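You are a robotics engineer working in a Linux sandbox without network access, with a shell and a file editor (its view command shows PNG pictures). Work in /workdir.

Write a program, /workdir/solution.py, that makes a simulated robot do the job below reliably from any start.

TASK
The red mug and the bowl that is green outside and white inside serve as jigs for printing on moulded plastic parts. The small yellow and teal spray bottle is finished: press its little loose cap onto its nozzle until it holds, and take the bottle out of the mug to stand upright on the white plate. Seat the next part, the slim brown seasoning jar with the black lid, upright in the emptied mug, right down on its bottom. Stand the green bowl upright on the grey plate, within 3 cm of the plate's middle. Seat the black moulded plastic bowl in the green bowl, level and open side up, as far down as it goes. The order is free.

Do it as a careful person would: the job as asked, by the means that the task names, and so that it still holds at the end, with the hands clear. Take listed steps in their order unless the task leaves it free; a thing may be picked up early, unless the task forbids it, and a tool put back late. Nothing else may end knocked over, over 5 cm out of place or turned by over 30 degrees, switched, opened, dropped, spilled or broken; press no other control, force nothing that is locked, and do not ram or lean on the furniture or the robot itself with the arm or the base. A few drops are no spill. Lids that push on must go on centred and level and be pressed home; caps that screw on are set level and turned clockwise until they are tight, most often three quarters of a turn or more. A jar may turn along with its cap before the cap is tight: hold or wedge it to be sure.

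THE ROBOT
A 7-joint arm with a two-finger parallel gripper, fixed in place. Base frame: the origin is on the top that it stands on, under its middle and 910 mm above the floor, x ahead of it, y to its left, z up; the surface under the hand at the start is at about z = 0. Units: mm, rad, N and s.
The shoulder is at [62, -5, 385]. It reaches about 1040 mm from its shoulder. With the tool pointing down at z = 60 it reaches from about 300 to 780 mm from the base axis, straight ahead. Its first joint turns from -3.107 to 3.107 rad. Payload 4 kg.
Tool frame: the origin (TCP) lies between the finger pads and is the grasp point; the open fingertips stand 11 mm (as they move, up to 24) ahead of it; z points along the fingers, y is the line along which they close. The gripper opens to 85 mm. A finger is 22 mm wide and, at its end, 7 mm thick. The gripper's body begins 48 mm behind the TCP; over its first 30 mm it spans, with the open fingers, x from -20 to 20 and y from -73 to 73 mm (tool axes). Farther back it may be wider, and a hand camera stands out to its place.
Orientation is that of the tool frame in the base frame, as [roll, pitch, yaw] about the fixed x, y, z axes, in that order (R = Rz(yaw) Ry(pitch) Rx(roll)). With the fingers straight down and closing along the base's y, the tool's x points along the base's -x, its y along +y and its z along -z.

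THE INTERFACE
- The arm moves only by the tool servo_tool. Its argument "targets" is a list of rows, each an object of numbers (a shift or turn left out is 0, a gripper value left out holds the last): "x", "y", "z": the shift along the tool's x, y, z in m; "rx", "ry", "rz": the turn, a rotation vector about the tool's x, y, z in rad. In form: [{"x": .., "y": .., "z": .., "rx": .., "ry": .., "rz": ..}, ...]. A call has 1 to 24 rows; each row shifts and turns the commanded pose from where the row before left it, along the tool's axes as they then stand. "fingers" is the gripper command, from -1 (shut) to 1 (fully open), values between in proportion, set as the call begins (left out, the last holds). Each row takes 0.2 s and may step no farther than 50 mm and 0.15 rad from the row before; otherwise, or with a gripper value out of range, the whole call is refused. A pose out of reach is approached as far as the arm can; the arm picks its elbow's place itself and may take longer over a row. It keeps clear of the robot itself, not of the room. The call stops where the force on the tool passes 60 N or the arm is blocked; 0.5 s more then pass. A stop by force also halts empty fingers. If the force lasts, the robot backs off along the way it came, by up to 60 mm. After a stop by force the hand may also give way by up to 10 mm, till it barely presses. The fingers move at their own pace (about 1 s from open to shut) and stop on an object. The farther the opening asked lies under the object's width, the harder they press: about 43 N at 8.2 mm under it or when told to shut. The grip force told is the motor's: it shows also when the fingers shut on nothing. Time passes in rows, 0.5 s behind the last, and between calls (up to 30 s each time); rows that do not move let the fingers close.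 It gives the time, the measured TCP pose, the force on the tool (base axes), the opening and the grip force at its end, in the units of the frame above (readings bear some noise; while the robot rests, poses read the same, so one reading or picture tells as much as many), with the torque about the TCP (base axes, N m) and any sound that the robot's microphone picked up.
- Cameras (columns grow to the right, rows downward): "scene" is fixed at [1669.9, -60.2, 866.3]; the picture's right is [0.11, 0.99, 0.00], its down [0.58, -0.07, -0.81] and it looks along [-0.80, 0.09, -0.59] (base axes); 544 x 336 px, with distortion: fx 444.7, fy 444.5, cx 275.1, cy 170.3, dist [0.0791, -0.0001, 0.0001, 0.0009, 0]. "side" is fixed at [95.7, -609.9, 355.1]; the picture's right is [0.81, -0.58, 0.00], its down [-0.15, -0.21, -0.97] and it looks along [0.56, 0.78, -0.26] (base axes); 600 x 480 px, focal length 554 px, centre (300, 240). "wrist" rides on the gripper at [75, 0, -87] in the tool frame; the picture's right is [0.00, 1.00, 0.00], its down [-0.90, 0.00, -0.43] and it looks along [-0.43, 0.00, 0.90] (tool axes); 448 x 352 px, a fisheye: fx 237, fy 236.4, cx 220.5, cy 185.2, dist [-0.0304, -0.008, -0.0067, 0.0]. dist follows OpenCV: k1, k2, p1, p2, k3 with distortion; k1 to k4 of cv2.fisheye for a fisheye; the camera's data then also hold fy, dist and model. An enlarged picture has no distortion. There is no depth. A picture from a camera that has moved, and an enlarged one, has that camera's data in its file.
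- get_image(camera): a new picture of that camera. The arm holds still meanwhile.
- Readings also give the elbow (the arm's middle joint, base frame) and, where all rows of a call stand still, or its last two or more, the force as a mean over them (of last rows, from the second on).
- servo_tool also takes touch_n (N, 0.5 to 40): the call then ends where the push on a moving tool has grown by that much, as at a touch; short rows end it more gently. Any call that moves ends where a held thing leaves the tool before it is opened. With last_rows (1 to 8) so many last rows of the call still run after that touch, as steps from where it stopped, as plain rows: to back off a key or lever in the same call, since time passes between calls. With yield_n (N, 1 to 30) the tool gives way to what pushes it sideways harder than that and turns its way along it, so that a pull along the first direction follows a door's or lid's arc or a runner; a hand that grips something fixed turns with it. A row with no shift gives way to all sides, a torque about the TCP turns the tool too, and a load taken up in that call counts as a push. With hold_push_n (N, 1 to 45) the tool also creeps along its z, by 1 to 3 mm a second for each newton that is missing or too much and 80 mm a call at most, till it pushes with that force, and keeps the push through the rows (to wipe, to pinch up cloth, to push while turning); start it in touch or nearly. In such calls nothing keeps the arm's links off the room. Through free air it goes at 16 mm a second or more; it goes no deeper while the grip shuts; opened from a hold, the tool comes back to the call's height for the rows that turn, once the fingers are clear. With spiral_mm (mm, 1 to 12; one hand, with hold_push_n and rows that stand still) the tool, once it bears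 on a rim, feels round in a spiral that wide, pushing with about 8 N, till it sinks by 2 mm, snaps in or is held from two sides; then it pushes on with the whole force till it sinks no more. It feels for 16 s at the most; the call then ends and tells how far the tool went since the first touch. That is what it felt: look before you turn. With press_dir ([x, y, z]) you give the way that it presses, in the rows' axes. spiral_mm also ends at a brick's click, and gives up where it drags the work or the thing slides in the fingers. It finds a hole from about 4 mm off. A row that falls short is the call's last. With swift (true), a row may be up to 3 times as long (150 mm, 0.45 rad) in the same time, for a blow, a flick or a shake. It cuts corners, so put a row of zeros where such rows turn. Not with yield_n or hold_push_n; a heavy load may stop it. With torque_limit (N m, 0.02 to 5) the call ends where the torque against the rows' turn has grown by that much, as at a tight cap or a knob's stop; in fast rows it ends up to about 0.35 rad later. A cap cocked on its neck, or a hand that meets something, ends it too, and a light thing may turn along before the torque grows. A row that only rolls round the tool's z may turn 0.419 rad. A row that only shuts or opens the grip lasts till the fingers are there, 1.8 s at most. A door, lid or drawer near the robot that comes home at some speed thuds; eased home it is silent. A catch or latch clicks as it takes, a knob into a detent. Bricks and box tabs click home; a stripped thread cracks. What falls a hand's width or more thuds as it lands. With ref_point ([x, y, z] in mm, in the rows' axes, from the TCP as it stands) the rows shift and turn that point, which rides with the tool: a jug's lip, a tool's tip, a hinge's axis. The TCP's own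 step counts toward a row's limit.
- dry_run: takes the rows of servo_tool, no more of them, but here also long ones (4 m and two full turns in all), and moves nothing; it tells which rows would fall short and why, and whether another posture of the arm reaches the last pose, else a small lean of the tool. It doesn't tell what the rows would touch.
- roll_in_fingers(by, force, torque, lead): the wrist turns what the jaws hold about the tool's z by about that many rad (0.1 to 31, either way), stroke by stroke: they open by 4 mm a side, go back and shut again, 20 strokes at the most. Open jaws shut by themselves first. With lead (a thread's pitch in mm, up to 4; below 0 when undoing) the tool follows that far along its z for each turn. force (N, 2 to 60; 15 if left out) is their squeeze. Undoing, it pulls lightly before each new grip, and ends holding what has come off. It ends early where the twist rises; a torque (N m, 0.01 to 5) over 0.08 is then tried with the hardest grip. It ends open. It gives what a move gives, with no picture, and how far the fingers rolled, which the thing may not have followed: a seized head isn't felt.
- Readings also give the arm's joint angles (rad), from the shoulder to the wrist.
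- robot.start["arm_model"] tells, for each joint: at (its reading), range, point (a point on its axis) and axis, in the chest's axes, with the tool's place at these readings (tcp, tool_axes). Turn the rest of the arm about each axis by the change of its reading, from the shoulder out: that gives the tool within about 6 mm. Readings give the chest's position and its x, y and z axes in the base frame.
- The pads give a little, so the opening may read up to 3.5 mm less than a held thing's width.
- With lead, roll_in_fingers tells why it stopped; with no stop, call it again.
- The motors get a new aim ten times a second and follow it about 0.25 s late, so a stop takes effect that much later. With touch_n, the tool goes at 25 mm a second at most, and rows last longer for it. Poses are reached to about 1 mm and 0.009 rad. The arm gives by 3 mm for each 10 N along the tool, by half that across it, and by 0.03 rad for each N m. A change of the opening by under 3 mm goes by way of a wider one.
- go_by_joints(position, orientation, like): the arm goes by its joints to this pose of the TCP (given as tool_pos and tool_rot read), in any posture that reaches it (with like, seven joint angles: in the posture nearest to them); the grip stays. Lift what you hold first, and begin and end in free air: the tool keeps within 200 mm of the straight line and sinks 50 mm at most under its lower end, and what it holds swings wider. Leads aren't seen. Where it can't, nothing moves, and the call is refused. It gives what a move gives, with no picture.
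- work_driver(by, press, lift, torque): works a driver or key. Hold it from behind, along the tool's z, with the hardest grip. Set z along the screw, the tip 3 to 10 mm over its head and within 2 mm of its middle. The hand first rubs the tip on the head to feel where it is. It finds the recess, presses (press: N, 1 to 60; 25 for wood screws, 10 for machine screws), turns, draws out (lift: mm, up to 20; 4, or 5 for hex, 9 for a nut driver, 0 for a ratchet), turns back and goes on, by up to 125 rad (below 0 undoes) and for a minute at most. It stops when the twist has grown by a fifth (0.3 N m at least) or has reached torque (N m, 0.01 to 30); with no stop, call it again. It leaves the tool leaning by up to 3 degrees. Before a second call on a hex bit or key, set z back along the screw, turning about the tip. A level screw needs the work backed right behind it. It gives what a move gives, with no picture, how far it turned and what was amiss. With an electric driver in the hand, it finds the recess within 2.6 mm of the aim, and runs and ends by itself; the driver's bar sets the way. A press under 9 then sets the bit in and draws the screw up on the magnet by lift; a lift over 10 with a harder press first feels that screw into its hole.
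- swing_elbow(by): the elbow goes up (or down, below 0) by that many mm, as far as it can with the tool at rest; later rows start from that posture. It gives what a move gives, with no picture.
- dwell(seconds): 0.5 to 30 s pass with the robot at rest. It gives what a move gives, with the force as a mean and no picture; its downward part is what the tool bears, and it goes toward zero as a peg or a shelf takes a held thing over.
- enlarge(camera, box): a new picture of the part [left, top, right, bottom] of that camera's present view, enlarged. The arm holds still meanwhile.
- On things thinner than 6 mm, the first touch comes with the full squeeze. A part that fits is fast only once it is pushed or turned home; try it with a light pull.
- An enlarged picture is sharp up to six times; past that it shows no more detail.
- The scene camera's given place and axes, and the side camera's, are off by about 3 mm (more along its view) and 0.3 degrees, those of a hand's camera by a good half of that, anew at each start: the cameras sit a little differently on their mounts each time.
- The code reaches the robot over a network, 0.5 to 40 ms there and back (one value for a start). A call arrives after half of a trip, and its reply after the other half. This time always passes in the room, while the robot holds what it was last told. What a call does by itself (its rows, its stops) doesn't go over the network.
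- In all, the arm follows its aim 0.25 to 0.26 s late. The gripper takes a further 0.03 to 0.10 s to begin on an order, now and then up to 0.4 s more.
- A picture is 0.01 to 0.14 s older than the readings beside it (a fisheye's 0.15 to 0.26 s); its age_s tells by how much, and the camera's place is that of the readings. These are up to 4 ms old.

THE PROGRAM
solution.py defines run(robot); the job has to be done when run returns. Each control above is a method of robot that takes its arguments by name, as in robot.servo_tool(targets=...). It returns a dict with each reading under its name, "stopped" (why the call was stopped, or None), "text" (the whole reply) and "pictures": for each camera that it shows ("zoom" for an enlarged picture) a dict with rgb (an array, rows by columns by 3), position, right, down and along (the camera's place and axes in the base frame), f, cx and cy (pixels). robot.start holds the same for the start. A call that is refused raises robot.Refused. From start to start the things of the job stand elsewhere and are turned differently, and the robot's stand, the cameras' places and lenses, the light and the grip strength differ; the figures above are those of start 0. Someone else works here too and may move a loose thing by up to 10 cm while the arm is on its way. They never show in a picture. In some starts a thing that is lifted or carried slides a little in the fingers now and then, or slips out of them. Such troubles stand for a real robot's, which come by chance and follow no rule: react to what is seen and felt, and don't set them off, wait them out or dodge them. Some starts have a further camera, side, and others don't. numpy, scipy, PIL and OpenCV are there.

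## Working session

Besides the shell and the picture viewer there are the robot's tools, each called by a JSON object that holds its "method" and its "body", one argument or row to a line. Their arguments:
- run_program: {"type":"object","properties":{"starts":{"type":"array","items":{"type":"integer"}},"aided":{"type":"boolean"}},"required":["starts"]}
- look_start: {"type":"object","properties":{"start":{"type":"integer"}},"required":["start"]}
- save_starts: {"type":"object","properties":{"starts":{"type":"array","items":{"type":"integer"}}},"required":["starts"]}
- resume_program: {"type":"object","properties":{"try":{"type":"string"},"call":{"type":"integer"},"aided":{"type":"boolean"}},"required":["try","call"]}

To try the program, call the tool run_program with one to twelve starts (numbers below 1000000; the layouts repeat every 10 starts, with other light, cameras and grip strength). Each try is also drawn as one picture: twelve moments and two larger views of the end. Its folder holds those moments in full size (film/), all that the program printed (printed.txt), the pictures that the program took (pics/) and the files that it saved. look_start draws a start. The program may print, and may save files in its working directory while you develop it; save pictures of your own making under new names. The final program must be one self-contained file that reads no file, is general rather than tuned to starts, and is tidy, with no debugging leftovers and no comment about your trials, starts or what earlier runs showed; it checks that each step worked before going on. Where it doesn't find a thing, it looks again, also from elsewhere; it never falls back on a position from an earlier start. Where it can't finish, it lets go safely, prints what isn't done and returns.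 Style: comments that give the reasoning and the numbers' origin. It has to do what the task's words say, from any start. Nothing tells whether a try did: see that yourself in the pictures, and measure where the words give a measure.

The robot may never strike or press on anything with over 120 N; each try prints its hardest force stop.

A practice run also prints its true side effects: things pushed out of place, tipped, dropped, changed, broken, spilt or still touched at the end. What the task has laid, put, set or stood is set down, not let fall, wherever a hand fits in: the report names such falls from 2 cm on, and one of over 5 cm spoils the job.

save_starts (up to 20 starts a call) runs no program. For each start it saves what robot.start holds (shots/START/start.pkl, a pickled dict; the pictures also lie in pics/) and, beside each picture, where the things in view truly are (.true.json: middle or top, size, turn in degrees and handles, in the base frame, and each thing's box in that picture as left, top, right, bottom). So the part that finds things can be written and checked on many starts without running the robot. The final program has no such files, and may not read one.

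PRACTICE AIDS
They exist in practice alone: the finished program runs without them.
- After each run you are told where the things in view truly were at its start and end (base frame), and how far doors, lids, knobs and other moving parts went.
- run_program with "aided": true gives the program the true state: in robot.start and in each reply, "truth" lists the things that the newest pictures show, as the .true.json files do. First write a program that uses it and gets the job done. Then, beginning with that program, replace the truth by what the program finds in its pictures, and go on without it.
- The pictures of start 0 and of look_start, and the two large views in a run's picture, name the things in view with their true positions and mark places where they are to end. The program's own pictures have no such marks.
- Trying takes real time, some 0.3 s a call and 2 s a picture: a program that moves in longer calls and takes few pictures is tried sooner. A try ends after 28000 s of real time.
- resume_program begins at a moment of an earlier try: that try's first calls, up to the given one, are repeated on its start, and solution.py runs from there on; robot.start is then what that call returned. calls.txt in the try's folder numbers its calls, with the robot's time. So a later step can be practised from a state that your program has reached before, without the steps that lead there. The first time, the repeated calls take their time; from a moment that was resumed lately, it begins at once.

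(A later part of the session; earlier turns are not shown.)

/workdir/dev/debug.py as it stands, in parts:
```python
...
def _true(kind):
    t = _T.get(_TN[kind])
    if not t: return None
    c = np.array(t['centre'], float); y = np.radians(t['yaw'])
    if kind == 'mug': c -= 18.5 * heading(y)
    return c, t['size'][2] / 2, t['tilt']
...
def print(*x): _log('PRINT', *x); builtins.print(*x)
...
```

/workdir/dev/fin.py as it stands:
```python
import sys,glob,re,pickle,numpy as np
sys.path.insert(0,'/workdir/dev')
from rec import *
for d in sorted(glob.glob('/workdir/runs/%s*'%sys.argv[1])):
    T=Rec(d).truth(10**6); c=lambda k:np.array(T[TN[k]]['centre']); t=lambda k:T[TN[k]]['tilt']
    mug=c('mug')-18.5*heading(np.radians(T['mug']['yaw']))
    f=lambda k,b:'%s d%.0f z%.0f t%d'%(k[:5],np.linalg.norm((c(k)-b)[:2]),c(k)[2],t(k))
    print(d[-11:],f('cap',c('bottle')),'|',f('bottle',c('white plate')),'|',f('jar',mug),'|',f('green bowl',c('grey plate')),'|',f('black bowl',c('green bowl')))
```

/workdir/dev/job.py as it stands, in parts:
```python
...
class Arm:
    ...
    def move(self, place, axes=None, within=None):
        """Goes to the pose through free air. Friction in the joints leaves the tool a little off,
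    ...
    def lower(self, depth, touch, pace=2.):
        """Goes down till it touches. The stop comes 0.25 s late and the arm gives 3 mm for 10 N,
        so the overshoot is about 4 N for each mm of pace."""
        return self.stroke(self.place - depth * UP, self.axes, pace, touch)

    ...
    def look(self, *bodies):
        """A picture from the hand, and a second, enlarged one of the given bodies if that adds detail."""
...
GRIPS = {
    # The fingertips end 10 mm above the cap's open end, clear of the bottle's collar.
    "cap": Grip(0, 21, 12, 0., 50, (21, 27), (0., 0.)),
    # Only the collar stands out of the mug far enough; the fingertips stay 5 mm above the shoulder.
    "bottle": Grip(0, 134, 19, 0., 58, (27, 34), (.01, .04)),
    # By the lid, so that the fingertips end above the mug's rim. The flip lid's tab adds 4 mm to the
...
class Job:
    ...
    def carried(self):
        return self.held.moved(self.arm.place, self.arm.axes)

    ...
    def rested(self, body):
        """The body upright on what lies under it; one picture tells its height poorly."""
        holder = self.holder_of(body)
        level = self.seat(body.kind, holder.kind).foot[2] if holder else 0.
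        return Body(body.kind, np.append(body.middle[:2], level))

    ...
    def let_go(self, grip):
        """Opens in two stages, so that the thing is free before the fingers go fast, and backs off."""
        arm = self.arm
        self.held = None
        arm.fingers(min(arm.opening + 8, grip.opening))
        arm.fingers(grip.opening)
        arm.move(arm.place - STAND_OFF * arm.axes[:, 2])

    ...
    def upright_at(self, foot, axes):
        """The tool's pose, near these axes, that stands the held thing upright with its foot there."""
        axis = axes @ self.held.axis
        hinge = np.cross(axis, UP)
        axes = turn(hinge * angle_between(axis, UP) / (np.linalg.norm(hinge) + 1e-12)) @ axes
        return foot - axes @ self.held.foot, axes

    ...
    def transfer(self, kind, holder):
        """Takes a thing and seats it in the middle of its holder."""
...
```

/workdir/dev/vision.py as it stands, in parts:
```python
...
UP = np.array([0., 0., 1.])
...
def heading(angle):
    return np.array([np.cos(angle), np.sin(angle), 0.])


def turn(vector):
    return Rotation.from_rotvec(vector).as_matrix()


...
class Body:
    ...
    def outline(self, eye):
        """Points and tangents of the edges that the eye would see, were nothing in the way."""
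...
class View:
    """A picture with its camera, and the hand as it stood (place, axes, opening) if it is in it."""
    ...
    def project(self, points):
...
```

{"method": "run_program", "body": {
  "starts": [132,136,139,133,130,137],
  "aided": true
}}

```text
start 132: the program ran to its end; ended at 396 s after 317 calls; force stops 0; side effects: none; picture: runs/032_start132/film.png
truly, at the start (base frame, mm): throat spray bottle middle [730.0, -20.0, 83.0], turned 0.0 degrees; small serving plate middle [335.0, -17.0, 13.0], turned -172.0 degrees; seasoning jar middle [604.0, 231.0, 63.0], turned -104.0 degrees; mug middle [730.0, -38.0, 48.0], turned -90.0 degrees; cereal bowl middle [900.0, 200.0, 34.0], turned 0.0 degrees; side plate middle [890.0, 10.0, 10.0], turned 0.0 degrees; black plastic bowl middle [762.0, 307.0, 30.0], turned 0.0 degrees; clear salad tub middle [360.0, 317.0, 43.0], turned 95.0 degrees; spinach leaf middle [390.0, 313.0, 8.0], turned 90.0 degrees; spinach leaf middle [328.0, 246.0, 9.0], turned 21.0 degrees; spinach leaf middle [338.0, 398.0, 9.0], turned 160.0 degrees; seasoning jar flip lid middle [604.0, 231.0, 130.0], turned to -0.0 degrees (shut 0.0, open 150.0); bag of shredded cheese middle [544.0, 438.0, 54.0]; short pepper oil bottle middle [369.0, 606.0, 126.0], turned 50.0 degrees; tall pepper oil bottle middle [354.0, 686.0, 173.0], turned 50.0 degrees; wide herb oil bottle middle [489.0, 659.0, 129.0], turned 50.0 degrees
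truly, at the end (base frame, mm): throat spray bottle middle [336.0, -17.0, 82.0], turned 0.0 degrees; small serving plate middle [335.0, -17.0, 13.0], turned -171.0 degrees; seasoning jar middle [733.0, -21.0, 70.0], turned -123.0 degrees; mug middle [730.0, -38.0, 48.0], turned -90.0 degrees; cereal bowl middle [892.0, 11.0, 40.0], turned -44.0 degrees; side plate middle [890.0, 10.0, 10.0], turned 0.0 degrees; black plastic bowl middle [893.0, 10.0, 64.0], turned -52.0 degrees; lid middle [336.0, -17.0, 166.0], turned -80.0 degrees; seasoning jar flip lid middle [733.0, -21.0, 137.0], turned to -0.0 degrees (shut 0.0, open 150.0); spinach leaf middle [328.0, 246.0, 9.0], turned 21.0 degrees
truly, parts that move: seasoning jar flip lid turns from 0 (shut) to 150 (open) degrees: -0 at the start, -0 to -0 on the way, -0 at the end; salt canister spout turns from 0 (shut) to 60 (open) degrees: -0 at the start, -0 to -0 on the way, -0 at the end; egg carton lid turns from 0 (shut) to 165 (open) degrees: 6.9 at the start, 6.9 to 6.9 on the way, 6.9 at the end
Trouble: x

start 136: the program ran to its end; ended at 366 s after 280 calls; force stops 0; side effects: none; picture: runs/032_start136/film.png
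truly, at the start (base frame, mm): throat spray bottle middle [730.0, -20.0, 83.0], turned 0.0 degrees; small serving plate middle [361.0, 8.0, 13.0], turned -170.0 degrees; seasoning jar middle [542.0, 266.0, 63.0], turned -110.0 degrees; mug middle [730.0, -38.0, 48.0], turned -90.0 degrees; cereal bowl middle [900.0, 200.0, 34.0], turned 0.0 degrees; side plate middle [890.0, 10.0, 10.0], turned 0.0 degrees; black plastic bowl middle [716.0, 263.0, 30.0], turned 89.0 degrees; seasoning jar flip lid middle [542.0, 266.0, 130.0], turned to -0.0 degrees (shut 0.0, open 150.0); clear salad tub middle [360.0, 317.0, 43.0], turned 95.0 degrees; spinach leaf middle [390.0, 313.0, 8.0], turned 90.0 degrees; spinach leaf middle [328.0, 246.0, 9.0], turned 21.0 degrees; bag of shredded cheese middle [544.0, 438.0, 54.0]; spinach leaf middle [338.0, 398.0, 9.0], turned 160.0 degrees
truly, at the end (base frame, mm): throat spray bottle middle [362.0, 7.0, 82.0], turned 0.0 degrees; small serving plate middle [361.0, 8.0, 13.0], turned -170.0 degrees; seasoning jar middle [734.0, -17.0, 70.0], turned -135.0 degrees; mug middle [731.0, -38.0, 48.0], turned -90.0 degrees; cereal bowl middle [888.0, 10.0, 40.0], turned -42.0 degrees; side plate middle [890.0, 10.0, 10.0], turned 0.0 degrees; black plastic bowl middle [889.0, 10.0, 64.0], turned 3.0 degrees; lid middle [362.0, 7.0, 166.0], turned -80.0 degrees; seasoning jar flip lid middle [734.0, -17.0, 137.0], turned to 0.0 degrees (shut 0.0, open 150.0); spinach leaf middle [328.0, 246.0, 9.0], turned 21.0 degrees
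truly, parts that move: seasoning jar flip lid turns from 0 (shut) to 150 (open) degrees: -0 at the start, -0 to -0 on the way, 0 at the end; salt canister spout turns from 0 (shut) to 60 (open) degrees: -0 at the start, -0 to -0 on the way, -0 at the end
Trouble: x

start 139: the program ran to its end; ended at 285 s after 233 calls; force stops 0; side effects: none; picture: runs/032_start139/film.png
truly, at the start (base frame, mm): throat spray bottle middle [730.0, -20.0, 83.0], turned 0.0 degrees; small serving plate middle [494.0, 1.0, 13.0], turned -177.0 degrees; seasoning jar middle [544.0, 177.0, 63.0], turned 126.0 degrees; mug middle [730.0, -38.0, 48.0], turned -90.0 degrees; cereal bowl middle [900.0, 200.0, 34.0], turned 0.0 degrees; side plate middle [890.0, 10.0, 10.0], turned 0.0 degrees; black plastic bowl middle [719.0, 253.0, 30.0], turned 4.0 degrees; seasoning jar flip lid middle [544.0, 177.0, 130.0], turned to -0.0 degrees (shut 0.0, open 150.0); clear salad tub middle [360.0, 317.0, 43.0], turned 95.0 degrees; bag of shredded cheese middle [544.0, 438.0, 54.0]; spinach leaf middle [390.0, 313.0, 8.0], turned 90.0 degrees; spinach leaf middle [328.0, 246.0, 9.0], turned 21.0 degrees; spinach leaf middle [338.0, 398.0, 9.0], turned 160.0 degrees; crumpled clear bag middle [678.0, 437.0, 41.0]; short pepper oil bottle middle [369.0, 606.0, 126.0], turned 50.0 degrees; lid middle [720.0, 100.0, 16.0], turned 0.0 degrees
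truly, at the end (base frame, mm): throat spray bottle middle [495.0, 1.0, 82.0], turned 0.0 degrees; small serving plate middle [494.0, 1.0, 13.0], turned -176.0 degrees; seasoning jar middle [732.0, -21.0, 70.0], turned 106.0 degrees; mug middle [730.0, -38.0, 48.0], turned -90.0 degrees; cereal bowl middle [894.0, 10.0, 40.0], turned -61.0 degrees; side plate middle [890.0, 10.0, 10.0], turned 0.0 degrees; black plastic bowl middle [895.0, 10.0, 64.0], turned -54.0 degrees; lid middle [495.0, 1.0, 166.0], turned -80.0 degrees; seasoning jar flip lid middle [732.0, -21.0, 137.0], turned to -0.0 degrees (shut 0.0, open 150.0); spinach leaf middle [328.0, 246.0, 9.0], turned 21.0 degrees; clear salad tub middle [360.0, 317.0, 43.0], turned 95.0 degrees; spinach leaf middle [390.0, 313.0, 8.0], turned 90.0 degrees
truly, parts that move: seasoning jar flip lid turns from 0 (shut) to 150 (open) degrees: -0 at the start, -0 to 0.1 on the way, -0 at the end; salt canister spout turns from 0 (shut) to 60 (open) degrees: -0 at the start, -0 to -0 on the way, -0 at the end
Trouble: x

start 133: the program ran to its end; ended at 385 s after 324 calls; force stops 0; side effects: none; picture: runs/032_start133/film.png
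truly, at the start (base frame, mm): throat spray bottle middle [680.0, -70.0, 83.0], turned 0.0 degrees; small serving plate middle [475.0, -20.0, 13.0], turned -91.0 degrees; seasoning jar middle [542.0, 189.0, 63.0], turned -143.0 degrees; mug middle [680.0, -88.0, 48.0], turned -90.0 degrees; cereal bowl middle [850.0, 150.0, 34.0], turned 0.0 degrees; side plate middle [849.0, -79.0, 10.0], turned 90.0 degrees; black plastic bowl middle [712.0, 257.0, 30.0], turned 0.0 degrees; seasoning jar flip lid middle [542.0, 189.0, 130.0], turned to -0.0 degrees (shut 0.0, open 150.0); clear salad tub middle [310.0, 267.0, 43.0], turned 95.0 degrees; spinach leaf middle [340.0, 263.0, 8.0], turned 90.0 degrees; bag of shredded cheese middle [494.0, 388.0, 54.0]; spinach leaf middle [288.0, 348.0, 9.0], turned 160.0 degrees; spinach leaf middle [278.0, 196.0, 9.0], turned 21.0 degrees; short pepper oil bottle middle [319.0, 556.0, 126.0], turned 50.0 degrees; crumpled clear bag middle [628.0, 387.0, 41.0]; tall pepper oil bottle middle [304.0, 636.0, 173.0], turned 50.0 degrees
truly, at the end (base frame, mm): throat spray bottle middle [476.0, -20.0, 82.0], turned 10.0 degrees; small serving plate middle [475.0, -20.0, 13.0], turned -91.0 degrees; seasoning jar middle [682.0, -70.0, 70.0], turned 97.0 degrees; mug middle [680.0, -88.0, 48.0], turned -90.0 degrees; cereal bowl middle [853.0, -86.0, 40.0], turned 25.0 degrees; side plate middle [849.0, -79.0, 10.0], turned 90.0 degrees; black plastic bowl middle [853.0, -86.0, 64.0], turned -8.0 degrees; lid middle [476.0, -20.0, 166.0], turned -79.0 degrees; seasoning jar flip lid middle [682.0, -70.0, 137.0], turned to -0.0 degrees (shut 0.0, open 150.0); spinach leaf middle [340.0, 263.0, 8.0], turned 90.0 degrees; clear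 salad tub middle [310.0, 267.0, 43.0], turned 95.0 degrees; bag of shredded cheese middle [494.0, 388.0, 54.0]; spinach leaf middle [278.0, 196.0, 9.0], turned 21.0 degrees; crumpled clear bag middle [628.0, 387.0, 41.0]
truly, parts that move: seasoning jar flip lid turns from 0 (shut) to 150 (open) degrees: -0 at the start, -0 to -0 on the way, -0 at the end; salt canister spout turns from 0 (shut) to 60 (open) degrees: -0 at the start, -0 to -0 on the way, -0 at the end; egg carton lid turns from 0 (shut) to 165 (open) degrees: 6.9 at the start, 6.9 to 6.9 on the way, 6.9 at the end
Trouble: x

start 130: the program ran to its end; ended at 291 s after 234 calls; force stops 0; side effects: none; picture: runs/032_start130/film.png
truly, at the start (base frame, mm): throat spray bottle middle [680.0, -70.0, 83.0], turned 0.0 degrees; small serving plate middle [464.0, -74.0, 13.0], turned 4.0 degrees; seasoning jar middle [582.0, 88.0, 63.0], turned 87.0 degrees; mug middle [680.0, -88.0, 48.0], turned -90.0 degrees; cereal bowl middle [850.0, 150.0, 34.0], turned 0.0 degrees; side plate middle [840.0, -40.0, 10.0], turned 0.0 degrees; black plastic bowl middle [712.0, 257.0, 30.0], turned 0.0 degrees; seasoning jar flip lid middle [582.0, 88.0, 130.0], turned to -0.0 degrees (shut 0.0, open 150.0)
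truly, at the end (base frame, mm): throat spray bottle middle [465.0, -72.0, 82.0], turned 0.0 degrees; small serving plate middle [464.0, -74.0, 13.0], turned 4.0 degrees; seasoning jar middle [683.0, -73.0, 70.0], turned 68.0 degrees; mug middle [680.0, -88.0, 48.0], turned -90.0 degrees; cereal bowl middle [842.0, -42.0, 40.0], turned -49.0 degrees; side plate middle [840.0, -40.0, 10.0], turned 0.0 degrees; black plastic bowl middle [843.0, -43.0, 64.0], turned -18.0 degrees; lid middle [465.0, -72.0, 166.0], turned -120.0 degrees; seasoning jar flip lid middle [683.0, -73.0, 137.0], turned to -0.0 degrees (shut 0.0, open 150.0); spinach leaf middle [340.0, 263.0, 8.0], turned 90.0 degrees; clear salad tub middle [310.0, 267.0, 43.0], turned 95.0 degrees; bag of shredded cheese middle [494.0, 388.0, 54.0]; spinach leaf middle [278.0, 196.0, 9.0], turned 21.0 degrees; crumpled clear bag middle [628.0, 387.0, 41.0]
truly, parts that move: seasoning jar flip lid turns from 0 (shut) to 150 (open) degrees: -0 at the start, -0 to 0.1 on the way, -0 at the end; salt canister spout turns from 0 (shut) to 60 (open) degrees: -0 at the start, -0 to -0 on the way, -0 at the end; egg carton lid turns from 0 (shut) to 165 (open) degrees: 6.9 at the start, 6.9 to 6.9 on the way, 6.9 at the end
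Trouble: x

start 137: the program ran to its end; ended at 322 s after 262 calls; force stops 0; side effects: none; picture: runs/032_start137/film.png
truly, at the start (base frame, mm): throat spray bottle middle [680.0, -20.0, 83.0], turned 0.0 degrees; small serving plate middle [442.0, 39.0, 13.0], turned 92.0 degrees; seasoning jar middle [536.0, 235.0, 63.0], turned -150.0 degrees; mug middle [680.0, -38.0, 48.0], turned -90.0 degrees; cereal bowl middle [850.0, 200.0, 34.0], turned 0.0 degrees; side plate middle [840.0, 10.0, 10.0], turned 0.0 degrees; black plastic bowl middle [712.0, 307.0, 30.0], turned 0.0 degrees; seasoning jar flip lid middle [536.0, 235.0, 130.0], turned to -0.0 degrees (shut 0.0, open 150.0); bag of shredded cheese middle [494.0, 438.0, 54.0]; clear salad tub middle [310.0, 317.0, 43.0], turned 95.0 degrees; spinach leaf middle [340.0, 313.0, 8.0], turned 90.0 degrees; crumpled clear bag middle [628.0, 437.0, 41.0]; spinach leaf middle [278.0, 246.0, 9.0], turned 21.0 degrees; lid middle [670.0, 100.0, 16.0], turned 0.0 degrees; spinach leaf middle [288.0, 398.0, 9.0], turned 160.0 degrees
truly, at the end (base frame, mm): throat spray bottle middle [443.0, 39.0, 82.0], turned 14.0 degrees; small serving plate middle [442.0, 39.0, 13.0], turned 92.0 degrees; seasoning jar middle [685.0, -19.0, 70.0], turned -88.0 degrees; mug middle [681.0, -38.0, 48.0], turned -91.0 degrees; cereal bowl middle [839.0, 9.0, 40.0], turned -51.0 degrees; side plate middle [840.0, 10.0, 10.0], turned 0.0 degrees; black plastic bowl middle [839.0, 10.0, 64.0], turned -63.0 degrees; lid middle [443.0, 39.0, 166.0], turned -65.0 degrees; seasoning jar flip lid middle [685.0, -19.0, 137.0], turned to 0.0 degrees (shut 0.0, open 150.0); spinach leaf middle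 [278.0, 246.0, 9.0], turned 21.0 degrees; spinach leaf middle [340.0, 313.0, 8.0], turned 90.0 degrees; clear salad tub middle [310.0, 317.0, 43.0], turned 95.0 degrees
truly, parts that move: seasoning jar flip lid turns from 0 (shut) to 150 (open) degrees: -0 at the start, -0 to -0 on the way, 0 at the end; salt canister spout turns from 0 (shut) to 60 (open) degrees: -0 at the start, -0 to -0 on the way, -0 at the end; egg carton lid turns from 0 (shut) to 165 (open) degrees: 6.9 at the start, 6.9 to 6.9 on the way, 6.9 at the end
Trouble: x
```

```bash
cd /workdir/dev; python3 fin.py 032; for s in 130 132 133 136 137 139; do echo == $s; grep -A400 "FAULT drop" ../runs/032_start$s/log.txt | grep "search 'black bowl' np\|plan_grip\|!!!\|False" | sed 's/  */ /g; s/<black bowl \[[^>]*> <black bowl[^>]*>//' | cut -c1-170 | head -7; done
```

```text
32_start130 cap d0 z166 t0 | bottl d2 z82 t0 | jar d5 z70 t0 | green d3 z40 t0 | black d1 z64 t4
32_start132 cap d0 z166 t0 | bottl d1 z82 t0 | jar d3 z70 t0 | green d2 z40 t0 | black d1 z64 t4
32_start133 cap d0 z166 t0 | bottl d1 z82 t0 | jar d2 z70 t0 | green d8 z40 t0 | black d0 z64 t0
32_start136 cap d0 z166 t0 | bottl d1 z82 t0 | jar d4 z70 t0 | green d2 z40 t0 | black d1 z64 t2
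32_start137 cap d0 z166 t0 | bottl d1 z82 t0 | jar d4 z70 t0 | green d1 z40 t0 | black d1 z64 t1
32_start139 cap d0 z166 t0 | bottl d1 z82 t0 | jar d2 z70 t0 | green d4 z40 t0 | black d1 z64 t2
== 130
175 !!! MOVED black plastic bowl [816.0, -55.0, 122.0] [830.0, -49.0, 80.0] 32
184 search 'black bowl' np.float64(460.0) -> <black bowl [817.3 -55.6 54.4] tilt 32.0 sc 0.84 ERR [ 1.2 0.6 -0.6] ttilt 32>
184 plan_grip  None -> (array([-0.8, -0.6, 0. ]), 1, 0.6)
== 132
186 !!! MOVED black plastic bowl [861.0, 9.0, 126.0] [880.0, 12.0, 79.0] 27
194 search 'black bowl' np.float64(460.0) -> <black bowl [871.2 15. 53.4] tilt 27.2 sc 0.80 ERR [4.7 2.1 0.6] ttilt 27>
203 plan_grip  None -> (array([-0.8, 0.6, 0. ]), -1, 0.8)
215 approach -> False
215 plan_grip  None -> (array([-0.8, 0.6, 0. ]), -1, 0.8)
255 plan_grip  None -> (array([-0.3, 0.9, 0. ]), -1, 0.2)
292 !!! SLID black plastic bowl [-9.7 58.3 64.7] -> [-8.9 60.2 61.1] tilt 4 at [893.0, 10.0, 64.0]
== 133
231 !!! MOVED black plastic bowl [824.0, -97.0, 122.0] [826.0, -93.0, 98.0] 18
232 !!! MOVED black plastic bowl [826.0, -93.0, 98.0] [841.0, -85.0, 79.0] 28
240 search 'black bowl' np.float64(460.0) -> <black bowl [832.9 -87.7 52.5] tilt 27.9 sc 0.78 ERR [ 4.9 2. -0.4] ttilt 28>
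240 plan_grip  None -> (array([-0.9, -0.5, 0. ]), 1, 0.6)
273 !!! MOVED black plastic bowl [854.0, -83.0, 67.0] [852.0, -84.0, 64.0] 3
278 plan_grip  None -> (array([-0.9, -0.5, 0. ]), 1, 0.0)
== 136
189 !!! MOVED black plastic bowl [863.0, 2.0, 120.0] [866.0, 6.0, 99.0] 11
190 !!! MOVED black plastic bowl [866.0, 6.0, 99.0] [870.0, 7.0, 95.0] 18
191 !!! MOVED black plastic bowl [870.0, 7.0, 95.0] [877.0, 8.0, 81.0] 37
198 search 'black bowl' np.float64(460.0) -> <black bowl [863. 6.3 54.4] tilt 36.7 sc 0.77 ERR [ 3.5 -0. -3. ] ttilt 37>
198 plan_grip  None -> (array([-0.6, 0.8, 0. ]), -1, 1.0)
211 approach -> False
211 plan_grip  None -> (array([-0.8, 0.6, 0. ]), -1, 0.8)
== 137
198 !!! MOVED black plastic bowl [822.0, 24.0, 120.0] [826.0, 21.0, 95.0] 11
199 !!! MOVED black plastic bowl [826.0, 21.0, 95.0] [832.0, 17.0, 79.0] 26
207 search 'black bowl' np.float64(460.0) -> <black bowl [822.8 23.5 51.2] tilt 25.7 sc 0.83 ERR [ 0.8 -1.6 -1.2] ttilt 26>
207 plan_grip  None -> (array([-0.8, 0.6, 0. ]), -1, 0.4)
== 139
180 !!! MOVED black plastic bowl [865.0, 13.0, 121.0] [869.0, 13.0, 99.0] 8
181 !!! MOVED black plastic bowl [869.0, 13.0, 99.0] [890.0, 11.0, 64.0] 5
189 search 'black bowl' np.float64(460.0) -> <black bowl [891.8 8.3 34.5] tilt 0.0 sc 0.76 ERR [ 1.8 -2.7 0. ] ttilt 5>
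189 plan_grip  None -> (array([-0.9, 0.5, 0. ]), -1, 0.0)
```

```bash
cd /workdir/dev; for r in 011 013 020 022; do python3 fin.py $r 2>/dev/null | awk '{printf "%s ", $NF}'; echo; done; grep -A400 "FAULT drop" ../runs/032_start130/log.txt | grep "measure_held\|set_down\|measure <black\|touch_n': 4" | sed 's/  */ /g' | cut -c1-220 | tail -12; echo;  grep -A400 "FAULT drop" ../runs/032_start132/log.txt | grep "measure_held\|set_down\|measure <black\|touch_n': 4" | sed 's/  */ /g' | cut -c1-220 | tail -12
```

```text
t1 t2 t2 t1 t4 t1 t2 t1 t2 t2 
t2 t1 t1 t0 t1 t2 t1 t2 t2 t2 t1 t2 
t1 t2 t2 t1 t1 t2 t2 t1 t2 t1 
t1 t5 t4 t1 t0 t3 t1 t3 
196 measure <black bowl [817.7 -56.2 55. ] tilt 32.1 sc 0.96 ERR [1.6 0.2 0. ] ttilt 32> -> <black bowl [817.6 -55. 56. ] tilt 32.2 sc 0.95 ERR [1.6 1. 1. ] ttilt 32>
201 measure_held -> <black bowl [815.3 -56.4 175.9] tilt 32.9 sc 0.00 ERR [ 1. -0.1 -0.4] ttilt 33> hs 0.77 inhand [-42. -50.4 75.6] axis [ 29.3 -19.1]
207 measure_held -> <black bowl [729.1 21.7 176.6] tilt 0.9 sc 0.00 ERR [0.4 0.1 1.1] ttilt 1> hs 0.73 inhand [-42. -49. 74.3] axis [ 29.5 -19.8]
211 measure_held -> <black bowl [840.1 -38.8 87.6] tilt 0.9 sc 0.00 ERR [-3.2 1.9 -1.9] ttilt 1> hs 0.73 inhand [-46.7 -49. 74.8] axis [ 29.3 -19.2]
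211 set_down array([841.7, -41.2, 34.5]) np.float64(50.5)
214 . servo 8 {'touch_n': 4} [ 816.6 -112.4 113.7] F [-0.5, -0.8, -1.3] T [-0.08, 0.0, -0.06] w 3.6 
215 . servo 19 {'touch_n': 4} [ 815.8 -112.1 100.7] F [-1.1, 0.5, 1.4] T [0.01, 0.0, 0.05] w 3.6 stopped in row 13: the force on the tool changed by as much 
217 measure_held -> <black bowl [839.9 -39.6 37.4] tilt 4.1 sc 0.00 ERR [-1.2 1.5 -0.1] ttilt 1> hs 0.78 inhand [-46. -50.7 71.9] axis [ 32.7 -18.5]
220 . servo 19 {'touch_n': 4} [ 814.6 -112. 100.2] F [-0.6, 0.1, 1.2] T [0.0, 0.01, 0.03] w 3.6 stopped in row 11: the force on the tool changed by as much 
223 set_down -> True
226 measure <black bowl [842.9 -41.6 34.5] tilt 0.0 sc 0.00 ERR [-0.1 1.4 0. ] ttilt 4> -> <black bowl [841.2 -39.6 34.5] tilt 0.0 sc 0.74 ERR [-1.8 3.4 0. ] ttilt 4>
234 measure <black bowl [841.2 -39.6 34.5] tilt 0.0 sc 0.74 ERR [-1.8 3.4 0. ] ttilt 4> -> <black bowl [841.1 -40.7 34.5] tilt 0.0 sc 0.94 ERR [-1.9 2.3 0. ] ttilt 4>

272 measure_held -> <black bowl [894.5 15. 121.9] tilt 4.9 sc 0.00 ERR [1.6 1.3 0.3] ttilt 4> hs 0.89 inhand [-11.5 48.9 87.7] axis [ 6.5 19.5]
276 measure_held -> <black bowl [ 837.4 -105.2 131.5] tilt 0.9 sc 0.00 ERR [0.7 1.2 1. ] ttilt 0> hs 0.93 inhand [-12.4 49. 88. ] axis [ 7.3 19.6]
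281 measure_held -> <black bowl [891.2 11.3 90.9] tilt 0.2 sc 0.00 ERR [1.1 1.3 0.4] ttilt 0> hs 0.88 inhand [-12.5 48.9 88.4] axis [ 7.2 19.7]
285 measure_held -> <black bowl [812.9 -91.3 176.3] tilt 0.3 sc 0.00 ERR [1. 1.6 0.8] ttilt 0> hs 0.94 inhand [-12. 48.7 88.6] axis [ 6.9 19.7]
289 measure_held -> <black bowl [890.4 16. 91.9] tilt 1.2 sc 0.00 ERR [-0.4 2.4 2.4] ttilt 1> hs 0.95 inhand [-10.8 47.1 88.7] axis [ 6.2 20.6]
289 set_down array([891. , 12.7, 34.5]) np.float64(50.5)
291 . servo 8 {'touch_n': 4} [832.8 60.9 111.8] F [0.7, 0.2, -1.5] T [0.0, 0.01, 0.02] w 2.7 
292 . servo 19 {'touch_n': 4} [833.2 60.8 99.9] F [0.1, 0.4, 0.9] T [-0.05, -0.05, 0.03] w 3.3 stopped in row 11: the force on the tool changed by as much 
294 measure_held -> <black bowl [893.3 13.2 35. ] tilt 1.9 sc 0.00 ERR [-0.6 3.1 0.5] ttilt 4> hs 0.93 inhand [-9.4 48. 87.7] axis [ 4.8 19.5]
297 set_down -> True
300 measure <black bowl [892.4 13.1 34.5] tilt 0.0 sc 0.00 ERR [-0.6 3.1 0. ] ttilt 4> -> <black bowl [892.6 13. 34.5] tilt 0.0 sc 0.91 ERR [-0.4 3. 0. ] ttilt 4>
308 measure <black bowl [892.6 13. 34.5] tilt 0.0 sc 0.91 ERR [-0.4 3. 0. ] ttilt 4> -> <black bowl [894.8 12.7 34.5] tilt 0.0 sc 0.89 ERR [1.8 2.7 0. ] ttilt 4>
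```

```bash
cd /workdir/dev; cat > x6.py <<'EOF'


def _x(*a):
    with open('exp.txt', 'a') as f: builtins.print(*a, file=f)
_K = [0, None]
_set = Job.set_down
def _scene(self, body, tag):
    arm = self.arm
    whole = View(arm.robot.get_image(camera='scene')['pictures']['scene'])
    p = whole.project(body.outline(whole.eye)[0]); m = (p.min(0) + p.max(0)) / 2; h = max(38, np.ptp(p, axis=0).max() / 2 + 12)
    box = [int(round(e)) for e in (*np.maximum(m - h, 0), *np.minimum(m + h, whole.lab.shape[1::-1]))]
    arm.robot.enlarge(camera='scene', box=box)
    _x(tag, _N[0], *body.foot.round(2), *body.axis.round(4), _true('black bowl')[2])
def _sd(self, foot, entry):
    arm, kind = self.arm, self.held.kind
    if kind != 'black bowl' or foot[2] < 20: return _set(self, foot, entry)
    _K[0] += 1; rng = _K[1]
    place, axes = self.upright_at(foot + entry * UP, arm.axes)
    axes = turn(rng.uniform(0, .09) * (_K[0] > 1) * heading(rng.uniform(0, 6.3))) @ axes; place = foot + entry * UP - axes @ self.held.foot
    arm.move(place, axes, within=1.); arm.look()
    _scene(self, self.carried(), 'hover')
    arm.lower(entry - 12, 4, 5.)
    arm.lower(28, 4, 1.5); arm.look()
    _scene(self, self.carried(), 'touch')
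    self.things[kind] = self.rested(self.carried()); self.seated.add(kind)
    self.let_go(GRIPS[kind]); arm.look()
    _scene(self, self.things[kind], 'free')
    return True
Job.set_down = _sd
def _work(self):
    if 'green bowl' not in self.seated: self.transfer('green bowl', 'grey plate')
    while _K[0] < 3:
        self.tries['x'] += 1
        if self.tries['x'] > 6: _K[0] = 99; return
        self.transfer('black bowl', 'green bowl')
Job.work = _work
Job.due_steps = lambda self: [('x', 'x')] * (_K[0] < 3 and self.tries['x'] < 7)
_run = run
def run(robot):
    _K[:] = [0, np.random.default_rng(int(robot.start['pictures']['wrist']['rgb'].sum()))]; _run(robot)
EOF
cat vision.py job.py debug.py x6.py > ../solution.py; python3 -m py_compile ../solution.py
```

```text
(no output)
```

{"method": "run_program", "body": {
  "starts": [140,141,142,143,144,145,146,149],
  "aided": true
}}

```text
start 140: the program ran to its end; ended at 235 s after 209 calls; force stops 0; side effects: none; picture: runs/033_start140/film.png
truly, at the start (base frame, mm): throat spray bottle middle [680.0, -70.0, 83.0], turned 0.0 degrees; small serving plate middle [464.0, -74.0, 13.0], turned 4.0 degrees; seasoning jar middle [582.0, 88.0, 63.0], turned 87.0 degrees; mug middle [680.0, -88.0, 48.0], turned -90.0 degrees; cereal bowl middle [850.0, 150.0, 34.0], turned 0.0 degrees; side plate middle [840.0, -40.0, 10.0], turned 0.0 degrees; black plastic bowl middle [712.0, 257.0, 30.0], turned 0.0 degrees; clear salad tub middle [310.0, 267.0, 43.0], turned 95.0 degrees; spinach leaf middle [340.0, 263.0, 8.0], turned 90.0 degrees; bag of shredded cheese middle [494.0, 388.0, 54.0]; spinach leaf middle [288.0, 348.0, 9.0], turned 160.0 degrees; spinach leaf middle [278.0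, 196.0, 9.0], turned 21.0 degrees; seasoning jar flip lid middle [582.0, 88.0, 130.0], turned to -0.0 degrees (shut 0.0, open 150.0); short pepper oil bottle middle [319.0, 556.0, 126.0], turned 50.0 degrees; crumpled clear bag middle [628.0, 387.0, 41.0]; wide herb oil bottle middle [439.0, 609.0, 129.0], turned 50.0 degrees
truly, at the end (base frame, mm): throat spray bottle middle [680.0, -70.0, 83.0], turned 0.0 degrees; small serving plate middle [464.0, -74.0, 13.0], turned 4.0 degrees; seasoning jar middle [582.0, 88.0, 63.0], turned 87.0 degrees; mug middle [680.0, -88.0, 48.0], turned -90.0 degrees; cereal bowl middle [839.0, -36.0, 40.0], turned 22.0 degrees; side plate middle [840.0, -40.0, 10.0], turned 0.0 degrees; black plastic bowl middle [840.0, -37.0, 64.0], turned -55.0 degrees; seasoning jar flip lid middle [582.0, 88.0, 130.0], turned to -0.0 degrees (shut 0.0, open 150.0); lid middle [670.0, 50.0, 16.0], turned 0.0 degrees; spinach leaf middle [340.0, 263.0, 8.0], turned 90.0 degrees; clear salad tub middle [310.0, 267.0, 43.0], turned 95.0 degrees; bag of shredded cheese middle [494.0, 388.0, 54.0]; spinach leaf middle [278.0, 196.0, 9.0], turned 21.0 degrees; crumpled clear bag middle [628.0, 387.0, 41.0]
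truly, parts that move: seasoning jar flip lid turns from 0 (shut) to 150 (open) degrees: -0 at the start, -0 to -0 on the way, -0 at the end; salt canister spout turns from 0 (shut) to 60 (open) degrees: -0 at the start, -0 to -0 on the way, -0 at the end; egg carton lid turns from 0 (shut) to 165 (open) degrees: 6.9 at the start, 6.9 to 6.9 on the way, 6.9 at the end
Not done: seating the cap in or on the bottle.
Not done: seating the bottle in or on the white plate.
Not done: seating the jar in or on the mug.

start 141: the program ran to its end; ended at 196 s after 190 calls; force stops 0; side effects: none; picture: runs/033_start141/film.png
truly, at the start (base frame, mm): throat spray bottle middle [680.0, -20.0, 83.0], turned 0.0 degrees; small serving plate middle [499.0, -11.0, 13.0], turned -99.0 degrees; seasoning jar middle [528.0, 200.0, 63.0], turned -132.0 degrees; mug middle [680.0, -38.0, 48.0], turned -90.0 degrees; cereal bowl middle [850.0, 200.0, 34.0], turned 0.0 degrees; side plate middle [840.0, 10.0, 10.0], turned 0.0 degrees; black plastic bowl middle [712.0, 307.0, 30.0], turned 0.0 degrees; seasoning jar flip lid middle [528.0, 200.0, 130.0], turned to -0.0 degrees (shut 0.0, open 150.0); lid middle [670.0, 100.0, 16.0], turned 0.0 degrees; bag of shredded cheese middle [494.0, 438.0, 54.0]; clear salad tub middle [310.0, 317.0, 43.0], turned 95.0 degrees; spinach leaf middle [340.0, 313.0, 8.0], turned 90.0 degrees; spinach leaf middle [278.0, 246.0, 9.0], turned 21.0 degrees; crumpled clear bag middle [628.0, 437.0, 41.0]
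truly, at the end (base frame, mm): throat spray bottle middle [680.0, -20.0, 83.0], turned 0.0 degrees; small serving plate middle [499.0, -11.0, 13.0], turned -99.0 degrees; seasoning jar middle [528.0, 200.0, 63.0], turned -132.0 degrees; mug middle [680.0, -38.0, 48.0], turned -90.0 degrees; cereal bowl middle [849.0, 8.0, 40.0], turned -49.0 degrees; side plate middle [840.0, 10.0, 10.0], turned 0.0 degrees; black plastic bowl middle [849.0, 7.0, 64.0], turned -60.0 degrees; seasoning jar flip lid middle [528.0, 200.0, 130.0], turned to -0.0 degrees (shut 0.0, open 150.0); lid middle [670.0, 100.0, 16.0], turned 0.0 degrees; spinach leaf middle [278.0, 246.0, 9.0], turned 21.0 degrees; spinach leaf middle [340.0, 313.0, 8.0], turned 90.0 degrees; clear salad tub middle [310.0, 317.0, 43.0], turned 95.0 degrees
truly, parts that move: seasoning jar flip lid turns from 0 (shut) to 150 (open) degrees: -0 at the start, -0 to -0 on the way, -0 at the end; salt canister spout turns from 0 (shut) to 60 (open) degrees: -0 at the start, -0 to -0 on the way, -0 at the end; egg carton lid turns from 0 (shut) to 165 (open) degrees: 6.9 at the start, 6.9 to 6.9 on the way, 6.9 at the end
Not done: seating the cap in or on the bottle.
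Not done: seating the bottle in or on the white plate.
Not done: seating the jar in or on the mug.

start 142: the program ran to its end; ended at 263 s after 217 calls; force stops 0; side effects: none; picture: runs/033_start142/film.png
truly, at the start (base frame, mm): throat spray bottle middle [730.0, -20.0, 83.0], turned 0.0 degrees; small serving plate middle [335.0, -17.0, 13.0], turned -172.0 degrees; seasoning jar middle [604.0, 231.0, 63.0], turned -104.0 degrees; mug middle [730.0, -38.0, 48.0], turned -90.0 degrees; cereal bowl middle [900.0, 200.0, 34.0], turned 0.0 degrees; side plate middle [890.0, 10.0, 10.0], turned 0.0 degrees; black plastic bowl middle [762.0, 307.0, 30.0], turned 0.0 degrees
truly, at the end (base frame, mm): throat spray bottle middle [730.0, -20.0, 83.0], turned 0.0 degrees; small serving plate middle [335.0, -17.0, 13.0], turned -172.0 degrees; seasoning jar middle [604.0, 231.0, 63.0], turned -104.0 degrees; mug middle [730.0, -38.0, 48.0], turned -90.0 degrees; cereal bowl middle [890.0, 17.0, 40.0], turned -48.0 degrees; side plate middle [890.0, 10.0, 10.0], turned 0.0 degrees; black plastic bowl middle [890.0, 16.0, 64.0], turned -23.0 degrees; seasoning jar flip lid middle [604.0, 231.0, 130.0], turned to -0.0 degrees (shut 0.0, open 150.0); lid middle [720.0, 100.0, 16.0], turned 0.0 degrees; spinach leaf middle [328.0, 246.0, 9.0], turned 21.0 degrees; clear salad tub middle [360.0, 317.0, 43.0], turned 95.0 degrees; spinach leaf middle [390.0, 313.0, 8.0], turned 90.0 degrees
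truly, parts that move: seasoning jar flip lid turns from 0 (shut) to 150 (open) degrees: -0 at the start, -0 to -0 on the way, -0 at the end; salt canister spout turns from 0 (shut) to 60 (open) degrees: -0 at the start, -0 to -0 on the way, -0 at the end; egg carton lid turns from 0 (shut) to 165 (open) degrees: 6.9 at the start, 6.9 to 6.9 on the way, 6.9 at the end
Trouble: the thing left the fingers
Not done: seating the cap in or on the bottle.
Not done: seating the bottle in or on the white plate.
Not done: seating the jar in or on the mug.

start 143: the program ran to its end; ended at 201 s after 194 calls; force stops 0; side effects: none; picture: runs/033_start143/film.png
truly, at the start (base frame, mm): throat spray bottle middle [680.0, -70.0, 83.0], turned 0.0 degrees; small serving plate middle [475.0, -20.0, 13.0], turned -91.0 degrees; seasoning jar middle [542.0, 189.0, 63.0], turned -143.0 degrees; mug middle [680.0, -88.0, 48.0], turned -90.0 degrees; cereal bowl middle [850.0, 150.0, 34.0], turned 0.0 degrees; side plate middle [849.0, -79.0, 10.0], turned 90.0 degrees; black plastic bowl middle [712.0, 257.0, 30.0], turned 0.0 degrees; seasoning jar flip lid middle [542.0, 189.0, 130.0], turned to -0.0 degrees (shut 0.0, open 150.0); lid middle [670.0, 50.0, 16.0], turned 0.0 degrees
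truly, at the end (base frame, mm): throat spray bottle middle [680.0, -70.0, 83.0], turned 0.0 degrees; small serving plate middle [475.0, -20.0, 13.0], turned -91.0 degrees; seasoning jar middle [542.0, 189.0, 63.0], turned -143.0 degrees; mug middle [680.0, -88.0, 48.0], turned -90.0 degrees; cereal bowl middle [859.0, -90.0, 40.0], turned -60.0 degrees; side plate middle [849.0, -79.0, 10.0], turned 90.0 degrees; black plastic bowl middle [861.0, -90.0, 64.0], turned -47.0 degrees; seasoning jar flip lid middle [542.0, 189.0, 130.0], turned to -0.0 degrees (shut 0.0, open 150.0); lid middle [670.0, 50.0, 16.0], turned 0.0 degrees; spinach leaf middle [340.0, 263.0, 8.0], turned 90.0 degrees; clear salad tub middle [310.0, 267.0, 43.0], turned 95.0 degrees; bag of shredded cheese middle [494.0, 388.0, 54.0]; spinach leaf middle [278.0, 196.0, 9.0], turned 21.0 degrees; crumpled clear bag middle [628.0, 387.0, 41.0]
truly, parts that move: seasoning jar flip lid turns from 0 (shut) to 150 (open) degrees: -0 at the start, -0 to -0 on the way, -0 at the end; salt canister spout turns from 0 (shut) to 60 (open) degrees: -0 at the start, -0 to -0 on the way, -0 at the end; egg carton lid turns from 0 (shut) to 165 (open) degrees: 6.9 at the start, 6.9 to 6.9 on the way, 6.9 at the end
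Not done: seating the cap in or on the bottle.
Not done: seating the bottle in or on the white plate.
Not done: seating the jar in or on the mug.

start 144: the program ran to its end; ended at 288 s after 227 calls; force stops 0; side effects: none; picture: runs/033_start144/film.png
truly, at the start (base frame, mm): throat spray bottle middle [630.0, -20.0, 83.0], turned 0.0 degrees; small serving plate middle [452.0, -18.0, 13.0], turned -180.0 degrees; seasoning jar middle [500.0, 175.0, 63.0], turned -167.0 degrees; mug middle [630.0, -38.0, 48.0], turned -90.0 degrees; cereal bowl middle [800.0, 200.0, 34.0], turned 0.0 degrees; side plate middle [790.0, 10.0, 10.0], turned 0.0 degrees; black plastic bowl middle [662.0, 307.0, 30.0], turned 0.0 degrees; seasoning jar flip lid middle [500.0, 175.0, 130.0], turned to -0.0 degrees (shut 0.0, open 150.0); lid middle [620.0, 100.0, 16.0], turned 0.0 degrees
truly, at the end (base frame, mm): throat spray bottle middle [630.0, -20.0, 83.0], turned 0.0 degrees; small serving plate middle [452.0, -18.0, 13.0], turned -180.0 degrees; seasoning jar middle [500.0, 175.0, 63.0], turned -167.0 degrees; mug middle [630.0, -38.0, 48.0], turned -90.0 degrees; cereal bowl middle [789.0, 16.0, 40.0], turned -34.0 degrees; side plate middle [790.0, 10.0, 10.0], turned 0.0 degrees; black plastic bowl middle [790.0, 16.0, 64.0], turned -41.0 degrees; seasoning jar flip lid middle [500.0, 175.0, 130.0], turned to -0.0 degrees (shut 0.0, open 150.0); lid middle [620.0, 100.0, 16.0], turned 0.0 degrees
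truly, parts that move: seasoning jar flip lid turns from 0 (shut) to 150 (open) degrees: -0 at the start, -0 to -0 on the way, -0 at the end; salt canister spout turns from 0 (shut) to 60 (open) degrees: -0 at the start, -0 to -0 on the way, -0 at the end; egg carton lid turns from 0 (shut) to 165 (open) degrees: 6.9 at the start, 6.9 to 6.9 on the way, 6.9 at the end
Not done: seating the cap in or on the bottle.
Not done: seating the bottle in or on the white plate.
Not done: seating the jar in or on the mug.

start 145: the program ran to its end; ended at 199 s after 135 calls; force stops 0; side effects: egg bowl tipped; picture: runs/033_start145/film.png
truly, at the start (base frame, mm): throat spray bottle middle [680.0, -20.0, 83.0], turned 0.0 degrees; small serving plate middle [409.0, 10.0, 13.0], turned 73.0 degrees; seasoning jar middle [503.0, 263.0, 63.0], turned -59.0 degrees; mug middle [680.0, -38.0, 48.0], turned -90.0 degrees; cereal bowl middle [850.0, 200.0, 34.0], turned 0.0 degrees; side plate middle [840.0, 10.0, 10.0], turned 0.0 degrees; black plastic bowl middle [712.0, 307.0, 30.0], turned 0.0 degrees; seasoning jar flip lid middle [503.0, 263.0, 130.0], turned to -0.0 degrees (shut 0.0, open 150.0); lid middle [670.0, 100.0, 16.0], turned 0.0 degrees
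truly, at the end (base frame, mm): throat spray bottle middle [680.0, -20.0, 83.0], turned 0.0 degrees; small serving plate middle [409.0, 10.0, 13.0], turned 73.0 degrees; seasoning jar middle [503.0, 263.0, 63.0], turned -59.0 degrees; mug middle [680.0, -38.0, 48.0], turned -90.0 degrees; cereal bowl middle [840.0, 5.0, 40.0], turned -57.0 degrees; side plate middle [840.0, 10.0, 10.0], turned 0.0 degrees; black plastic bowl middle [827.0, 17.0, 84.0], turned -78.0 degrees; seasoning jar flip lid middle [503.0, 263.0, 130.0], turned to -0.0 degrees (shut 0.0, open 150.0); lid middle [670.0, 100.0, 16.0], turned 0.0 degrees; spinach leaf middle [278.0, 246.0, 9.0], turned 21.0 degrees
truly, parts that move: seasoning jar flip lid turns from 0 (shut) to 150 (open) degrees: -0 at the start, -0 to -0 on the way, -0 at the end; salt canister spout turns from 0 (shut) to 60 (open) degrees: -0 at the start, -0 to -0 on the way, -0 at the end; egg carton lid turns from 0 (shut) to 165 (open) degrees: 6.9 at the start, 6.9 to 6.9 on the way, 6.9 at the end
Trouble: the thing left the fingers
EXC solution.py", line 1108, in transfer
    self.take_up(self.seat(kind, holder))
                 ~~~~~~~~~^^^^^^^^^^^^^^
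  File "solution.py", line 720, in seat
    return Body(kind, self.things[holder].foot + SEATS[kind][holder] * UP)
                      ~~~~~~~~~~~^^^^^^^^
KeyError: 'green bowl'

start 146: the program ran to its end; ended at 210 s after 192 calls; force stops 0; side effects: none; picture: runs/033_start146/film.png
truly, at the start (base frame, mm): throat spray bottle middle [730.0, -20.0, 83.0], turned 0.0 degrees; small serving plate middle [361.0, 8.0, 13.0], turned -170.0 degrees; seasoning jar middle [542.0, 266.0, 63.0], turned -110.0 degrees; mug middle [730.0, -38.0, 48.0], turned -90.0 degrees; cereal bowl middle [900.0, 200.0, 34.0], turned 0.0 degrees; side plate middle [890.0, 10.0, 10.0], turned 0.0 degrees; black plastic bowl middle [716.0, 263.0, 30.0], turned 89.0 degrees; seasoning jar flip lid middle [542.0, 266.0, 130.0], turned to -0.0 degrees (shut 0.0, open 150.0); spinach leaf middle [328.0, 246.0, 9.0], turned 21.0 degrees; clear salad tub middle [360.0, 317.0, 43.0], turned 95.0 degrees; spinach leaf middle [390.0, 313.0, 8.0], turned 90.0 degrees; spinach leaf middle [338.0, 398.0, 9.0], turned 160.0 degrees; lid middle [720.0, 100.0, 16.0], turned 0.0 degrees; bag of shredded cheese middle [544.0, 438.0, 54.0]
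truly, at the end (base frame, mm): throat spray bottle middle [730.0, -20.0, 83.0], turned 0.0 degrees; small serving plate middle [361.0, 8.0, 13.0], turned -170.0 degrees; seasoning jar middle [542.0, 266.0, 63.0], turned -110.0 degrees; mug middle [730.0, -38.0, 48.0], turned -90.0 degrees; cereal bowl middle [890.0, 14.0, 40.0], turned -51.0 degrees; side plate middle [890.0, 10.0, 10.0], turned 0.0 degrees; black plastic bowl middle [890.0, 12.0, 64.0], turned 46.0 degrees; seasoning jar flip lid middle [542.0, 266.0, 130.0], turned to -0.0 degrees (shut 0.0, open 150.0); lid middle [720.0, 100.0, 16.0], turned 0.0 degrees; spinach leaf middle [328.0, 246.0, 9.0], turned 21.0 degrees; clear salad tub middle [360.0, 317.0, 43.0], turned 95.0 degrees; spinach leaf middle [390.0, 313.0, 8.0], turned 90.0 degrees
truly, parts that move: seasoning jar flip lid turns from 0 (shut) to 150 (open) degrees: -0 at the start, -0 to -0 on the way, -0 at the end; salt canister spout turns from 0 (shut) to 60 (open) degrees: -0 at the start, -0 to -0 on the way, -0 at the end
Not done: seating the cap in or on the bottle.
Not done: seating the bottle in or on the white plate.
Not done: seating the jar in or on the mug.

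start 149: the program ran to its end; ended at 206 s after 192 calls; force stops 0; side effects: none; picture: runs/033_start149/film.png
truly, at the start (base frame, mm): throat spray bottle middle [730.0, -20.0, 83.0], turned 0.0 degrees; small serving plate middle [494.0, 1.0, 13.0], turned -177.0 degrees; seasoning jar middle [544.0, 177.0, 63.0], turned 126.0 degrees; mug middle [730.0, -38.0, 48.0], turned -90.0 degrees; cereal bowl middle [900.0, 200.0, 34.0], turned 0.0 degrees; side plate middle [890.0, 10.0, 10.0], turned 0.0 degrees; black plastic bowl middle [719.0, 253.0, 30.0], turned 4.0 degrees; seasoning jar flip lid middle [544.0, 177.0, 130.0], turned to -0.0 degrees (shut 0.0, open 150.0); clear salad tub middle [360.0, 317.0, 43.0], turned 95.0 degrees; spinach leaf middle [328.0, 246.0, 9.0], turned 21.0 degrees; spinach leaf middle [390.0, 313.0, 8.0], turned 90.0 degrees; spinach leaf middle [338.0, 398.0, 9.0], turned 160.0 degrees; bag of shredded cheese middle [544.0, 438.0, 54.0]
truly, at the end (base frame, mm): throat spray bottle middle [730.0, -20.0, 83.0], turned 0.0 degrees; small serving plate middle [494.0, 1.0, 13.0], turned -177.0 degrees; seasoning jar middle [544.0, 177.0, 63.0], turned 126.0 degrees; mug middle [730.0, -38.0, 48.0], turned -90.0 degrees; cereal bowl middle [897.0, 11.0, 40.0], turned 39.0 degrees; side plate middle [890.0, 10.0, 10.0], turned 0.0 degrees; black plastic bowl middle [899.0, 10.0, 64.0], turned -37.0 degrees; seasoning jar flip lid middle [544.0, 177.0, 130.0], turned to -0.0 degrees (shut 0.0, open 150.0); lid middle [720.0, 100.0, 16.0], turned 0.0 degrees; spinach leaf middle [328.0, 246.0, 9.0], turned 21.0 degrees; clear salad tub middle [360.0, 317.0, 43.0], turned 95.0 degrees; spinach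 leaf middle [390.0, 313.0, 8.0], turned 90.0 degrees
truly, parts that move: seasoning jar flip lid turns from 0 (shut) to 150 (open) degrees: -0 at the start, -0 to -0 on the way, -0 at the end; salt canister spout turns from 0 (shut) to 60 (open) degrees: -0 at the start, -0 to -0 on the way, -0 at the end
Not done: seating the cap in or on the bottle.
Not done: seating the bottle in or on the white plate.
Not done: seating the jar in or on the mug.
Not done: seating the green bowl in or on the grey plate.
Not done: seating the black bowl in or on the green bowl.
```

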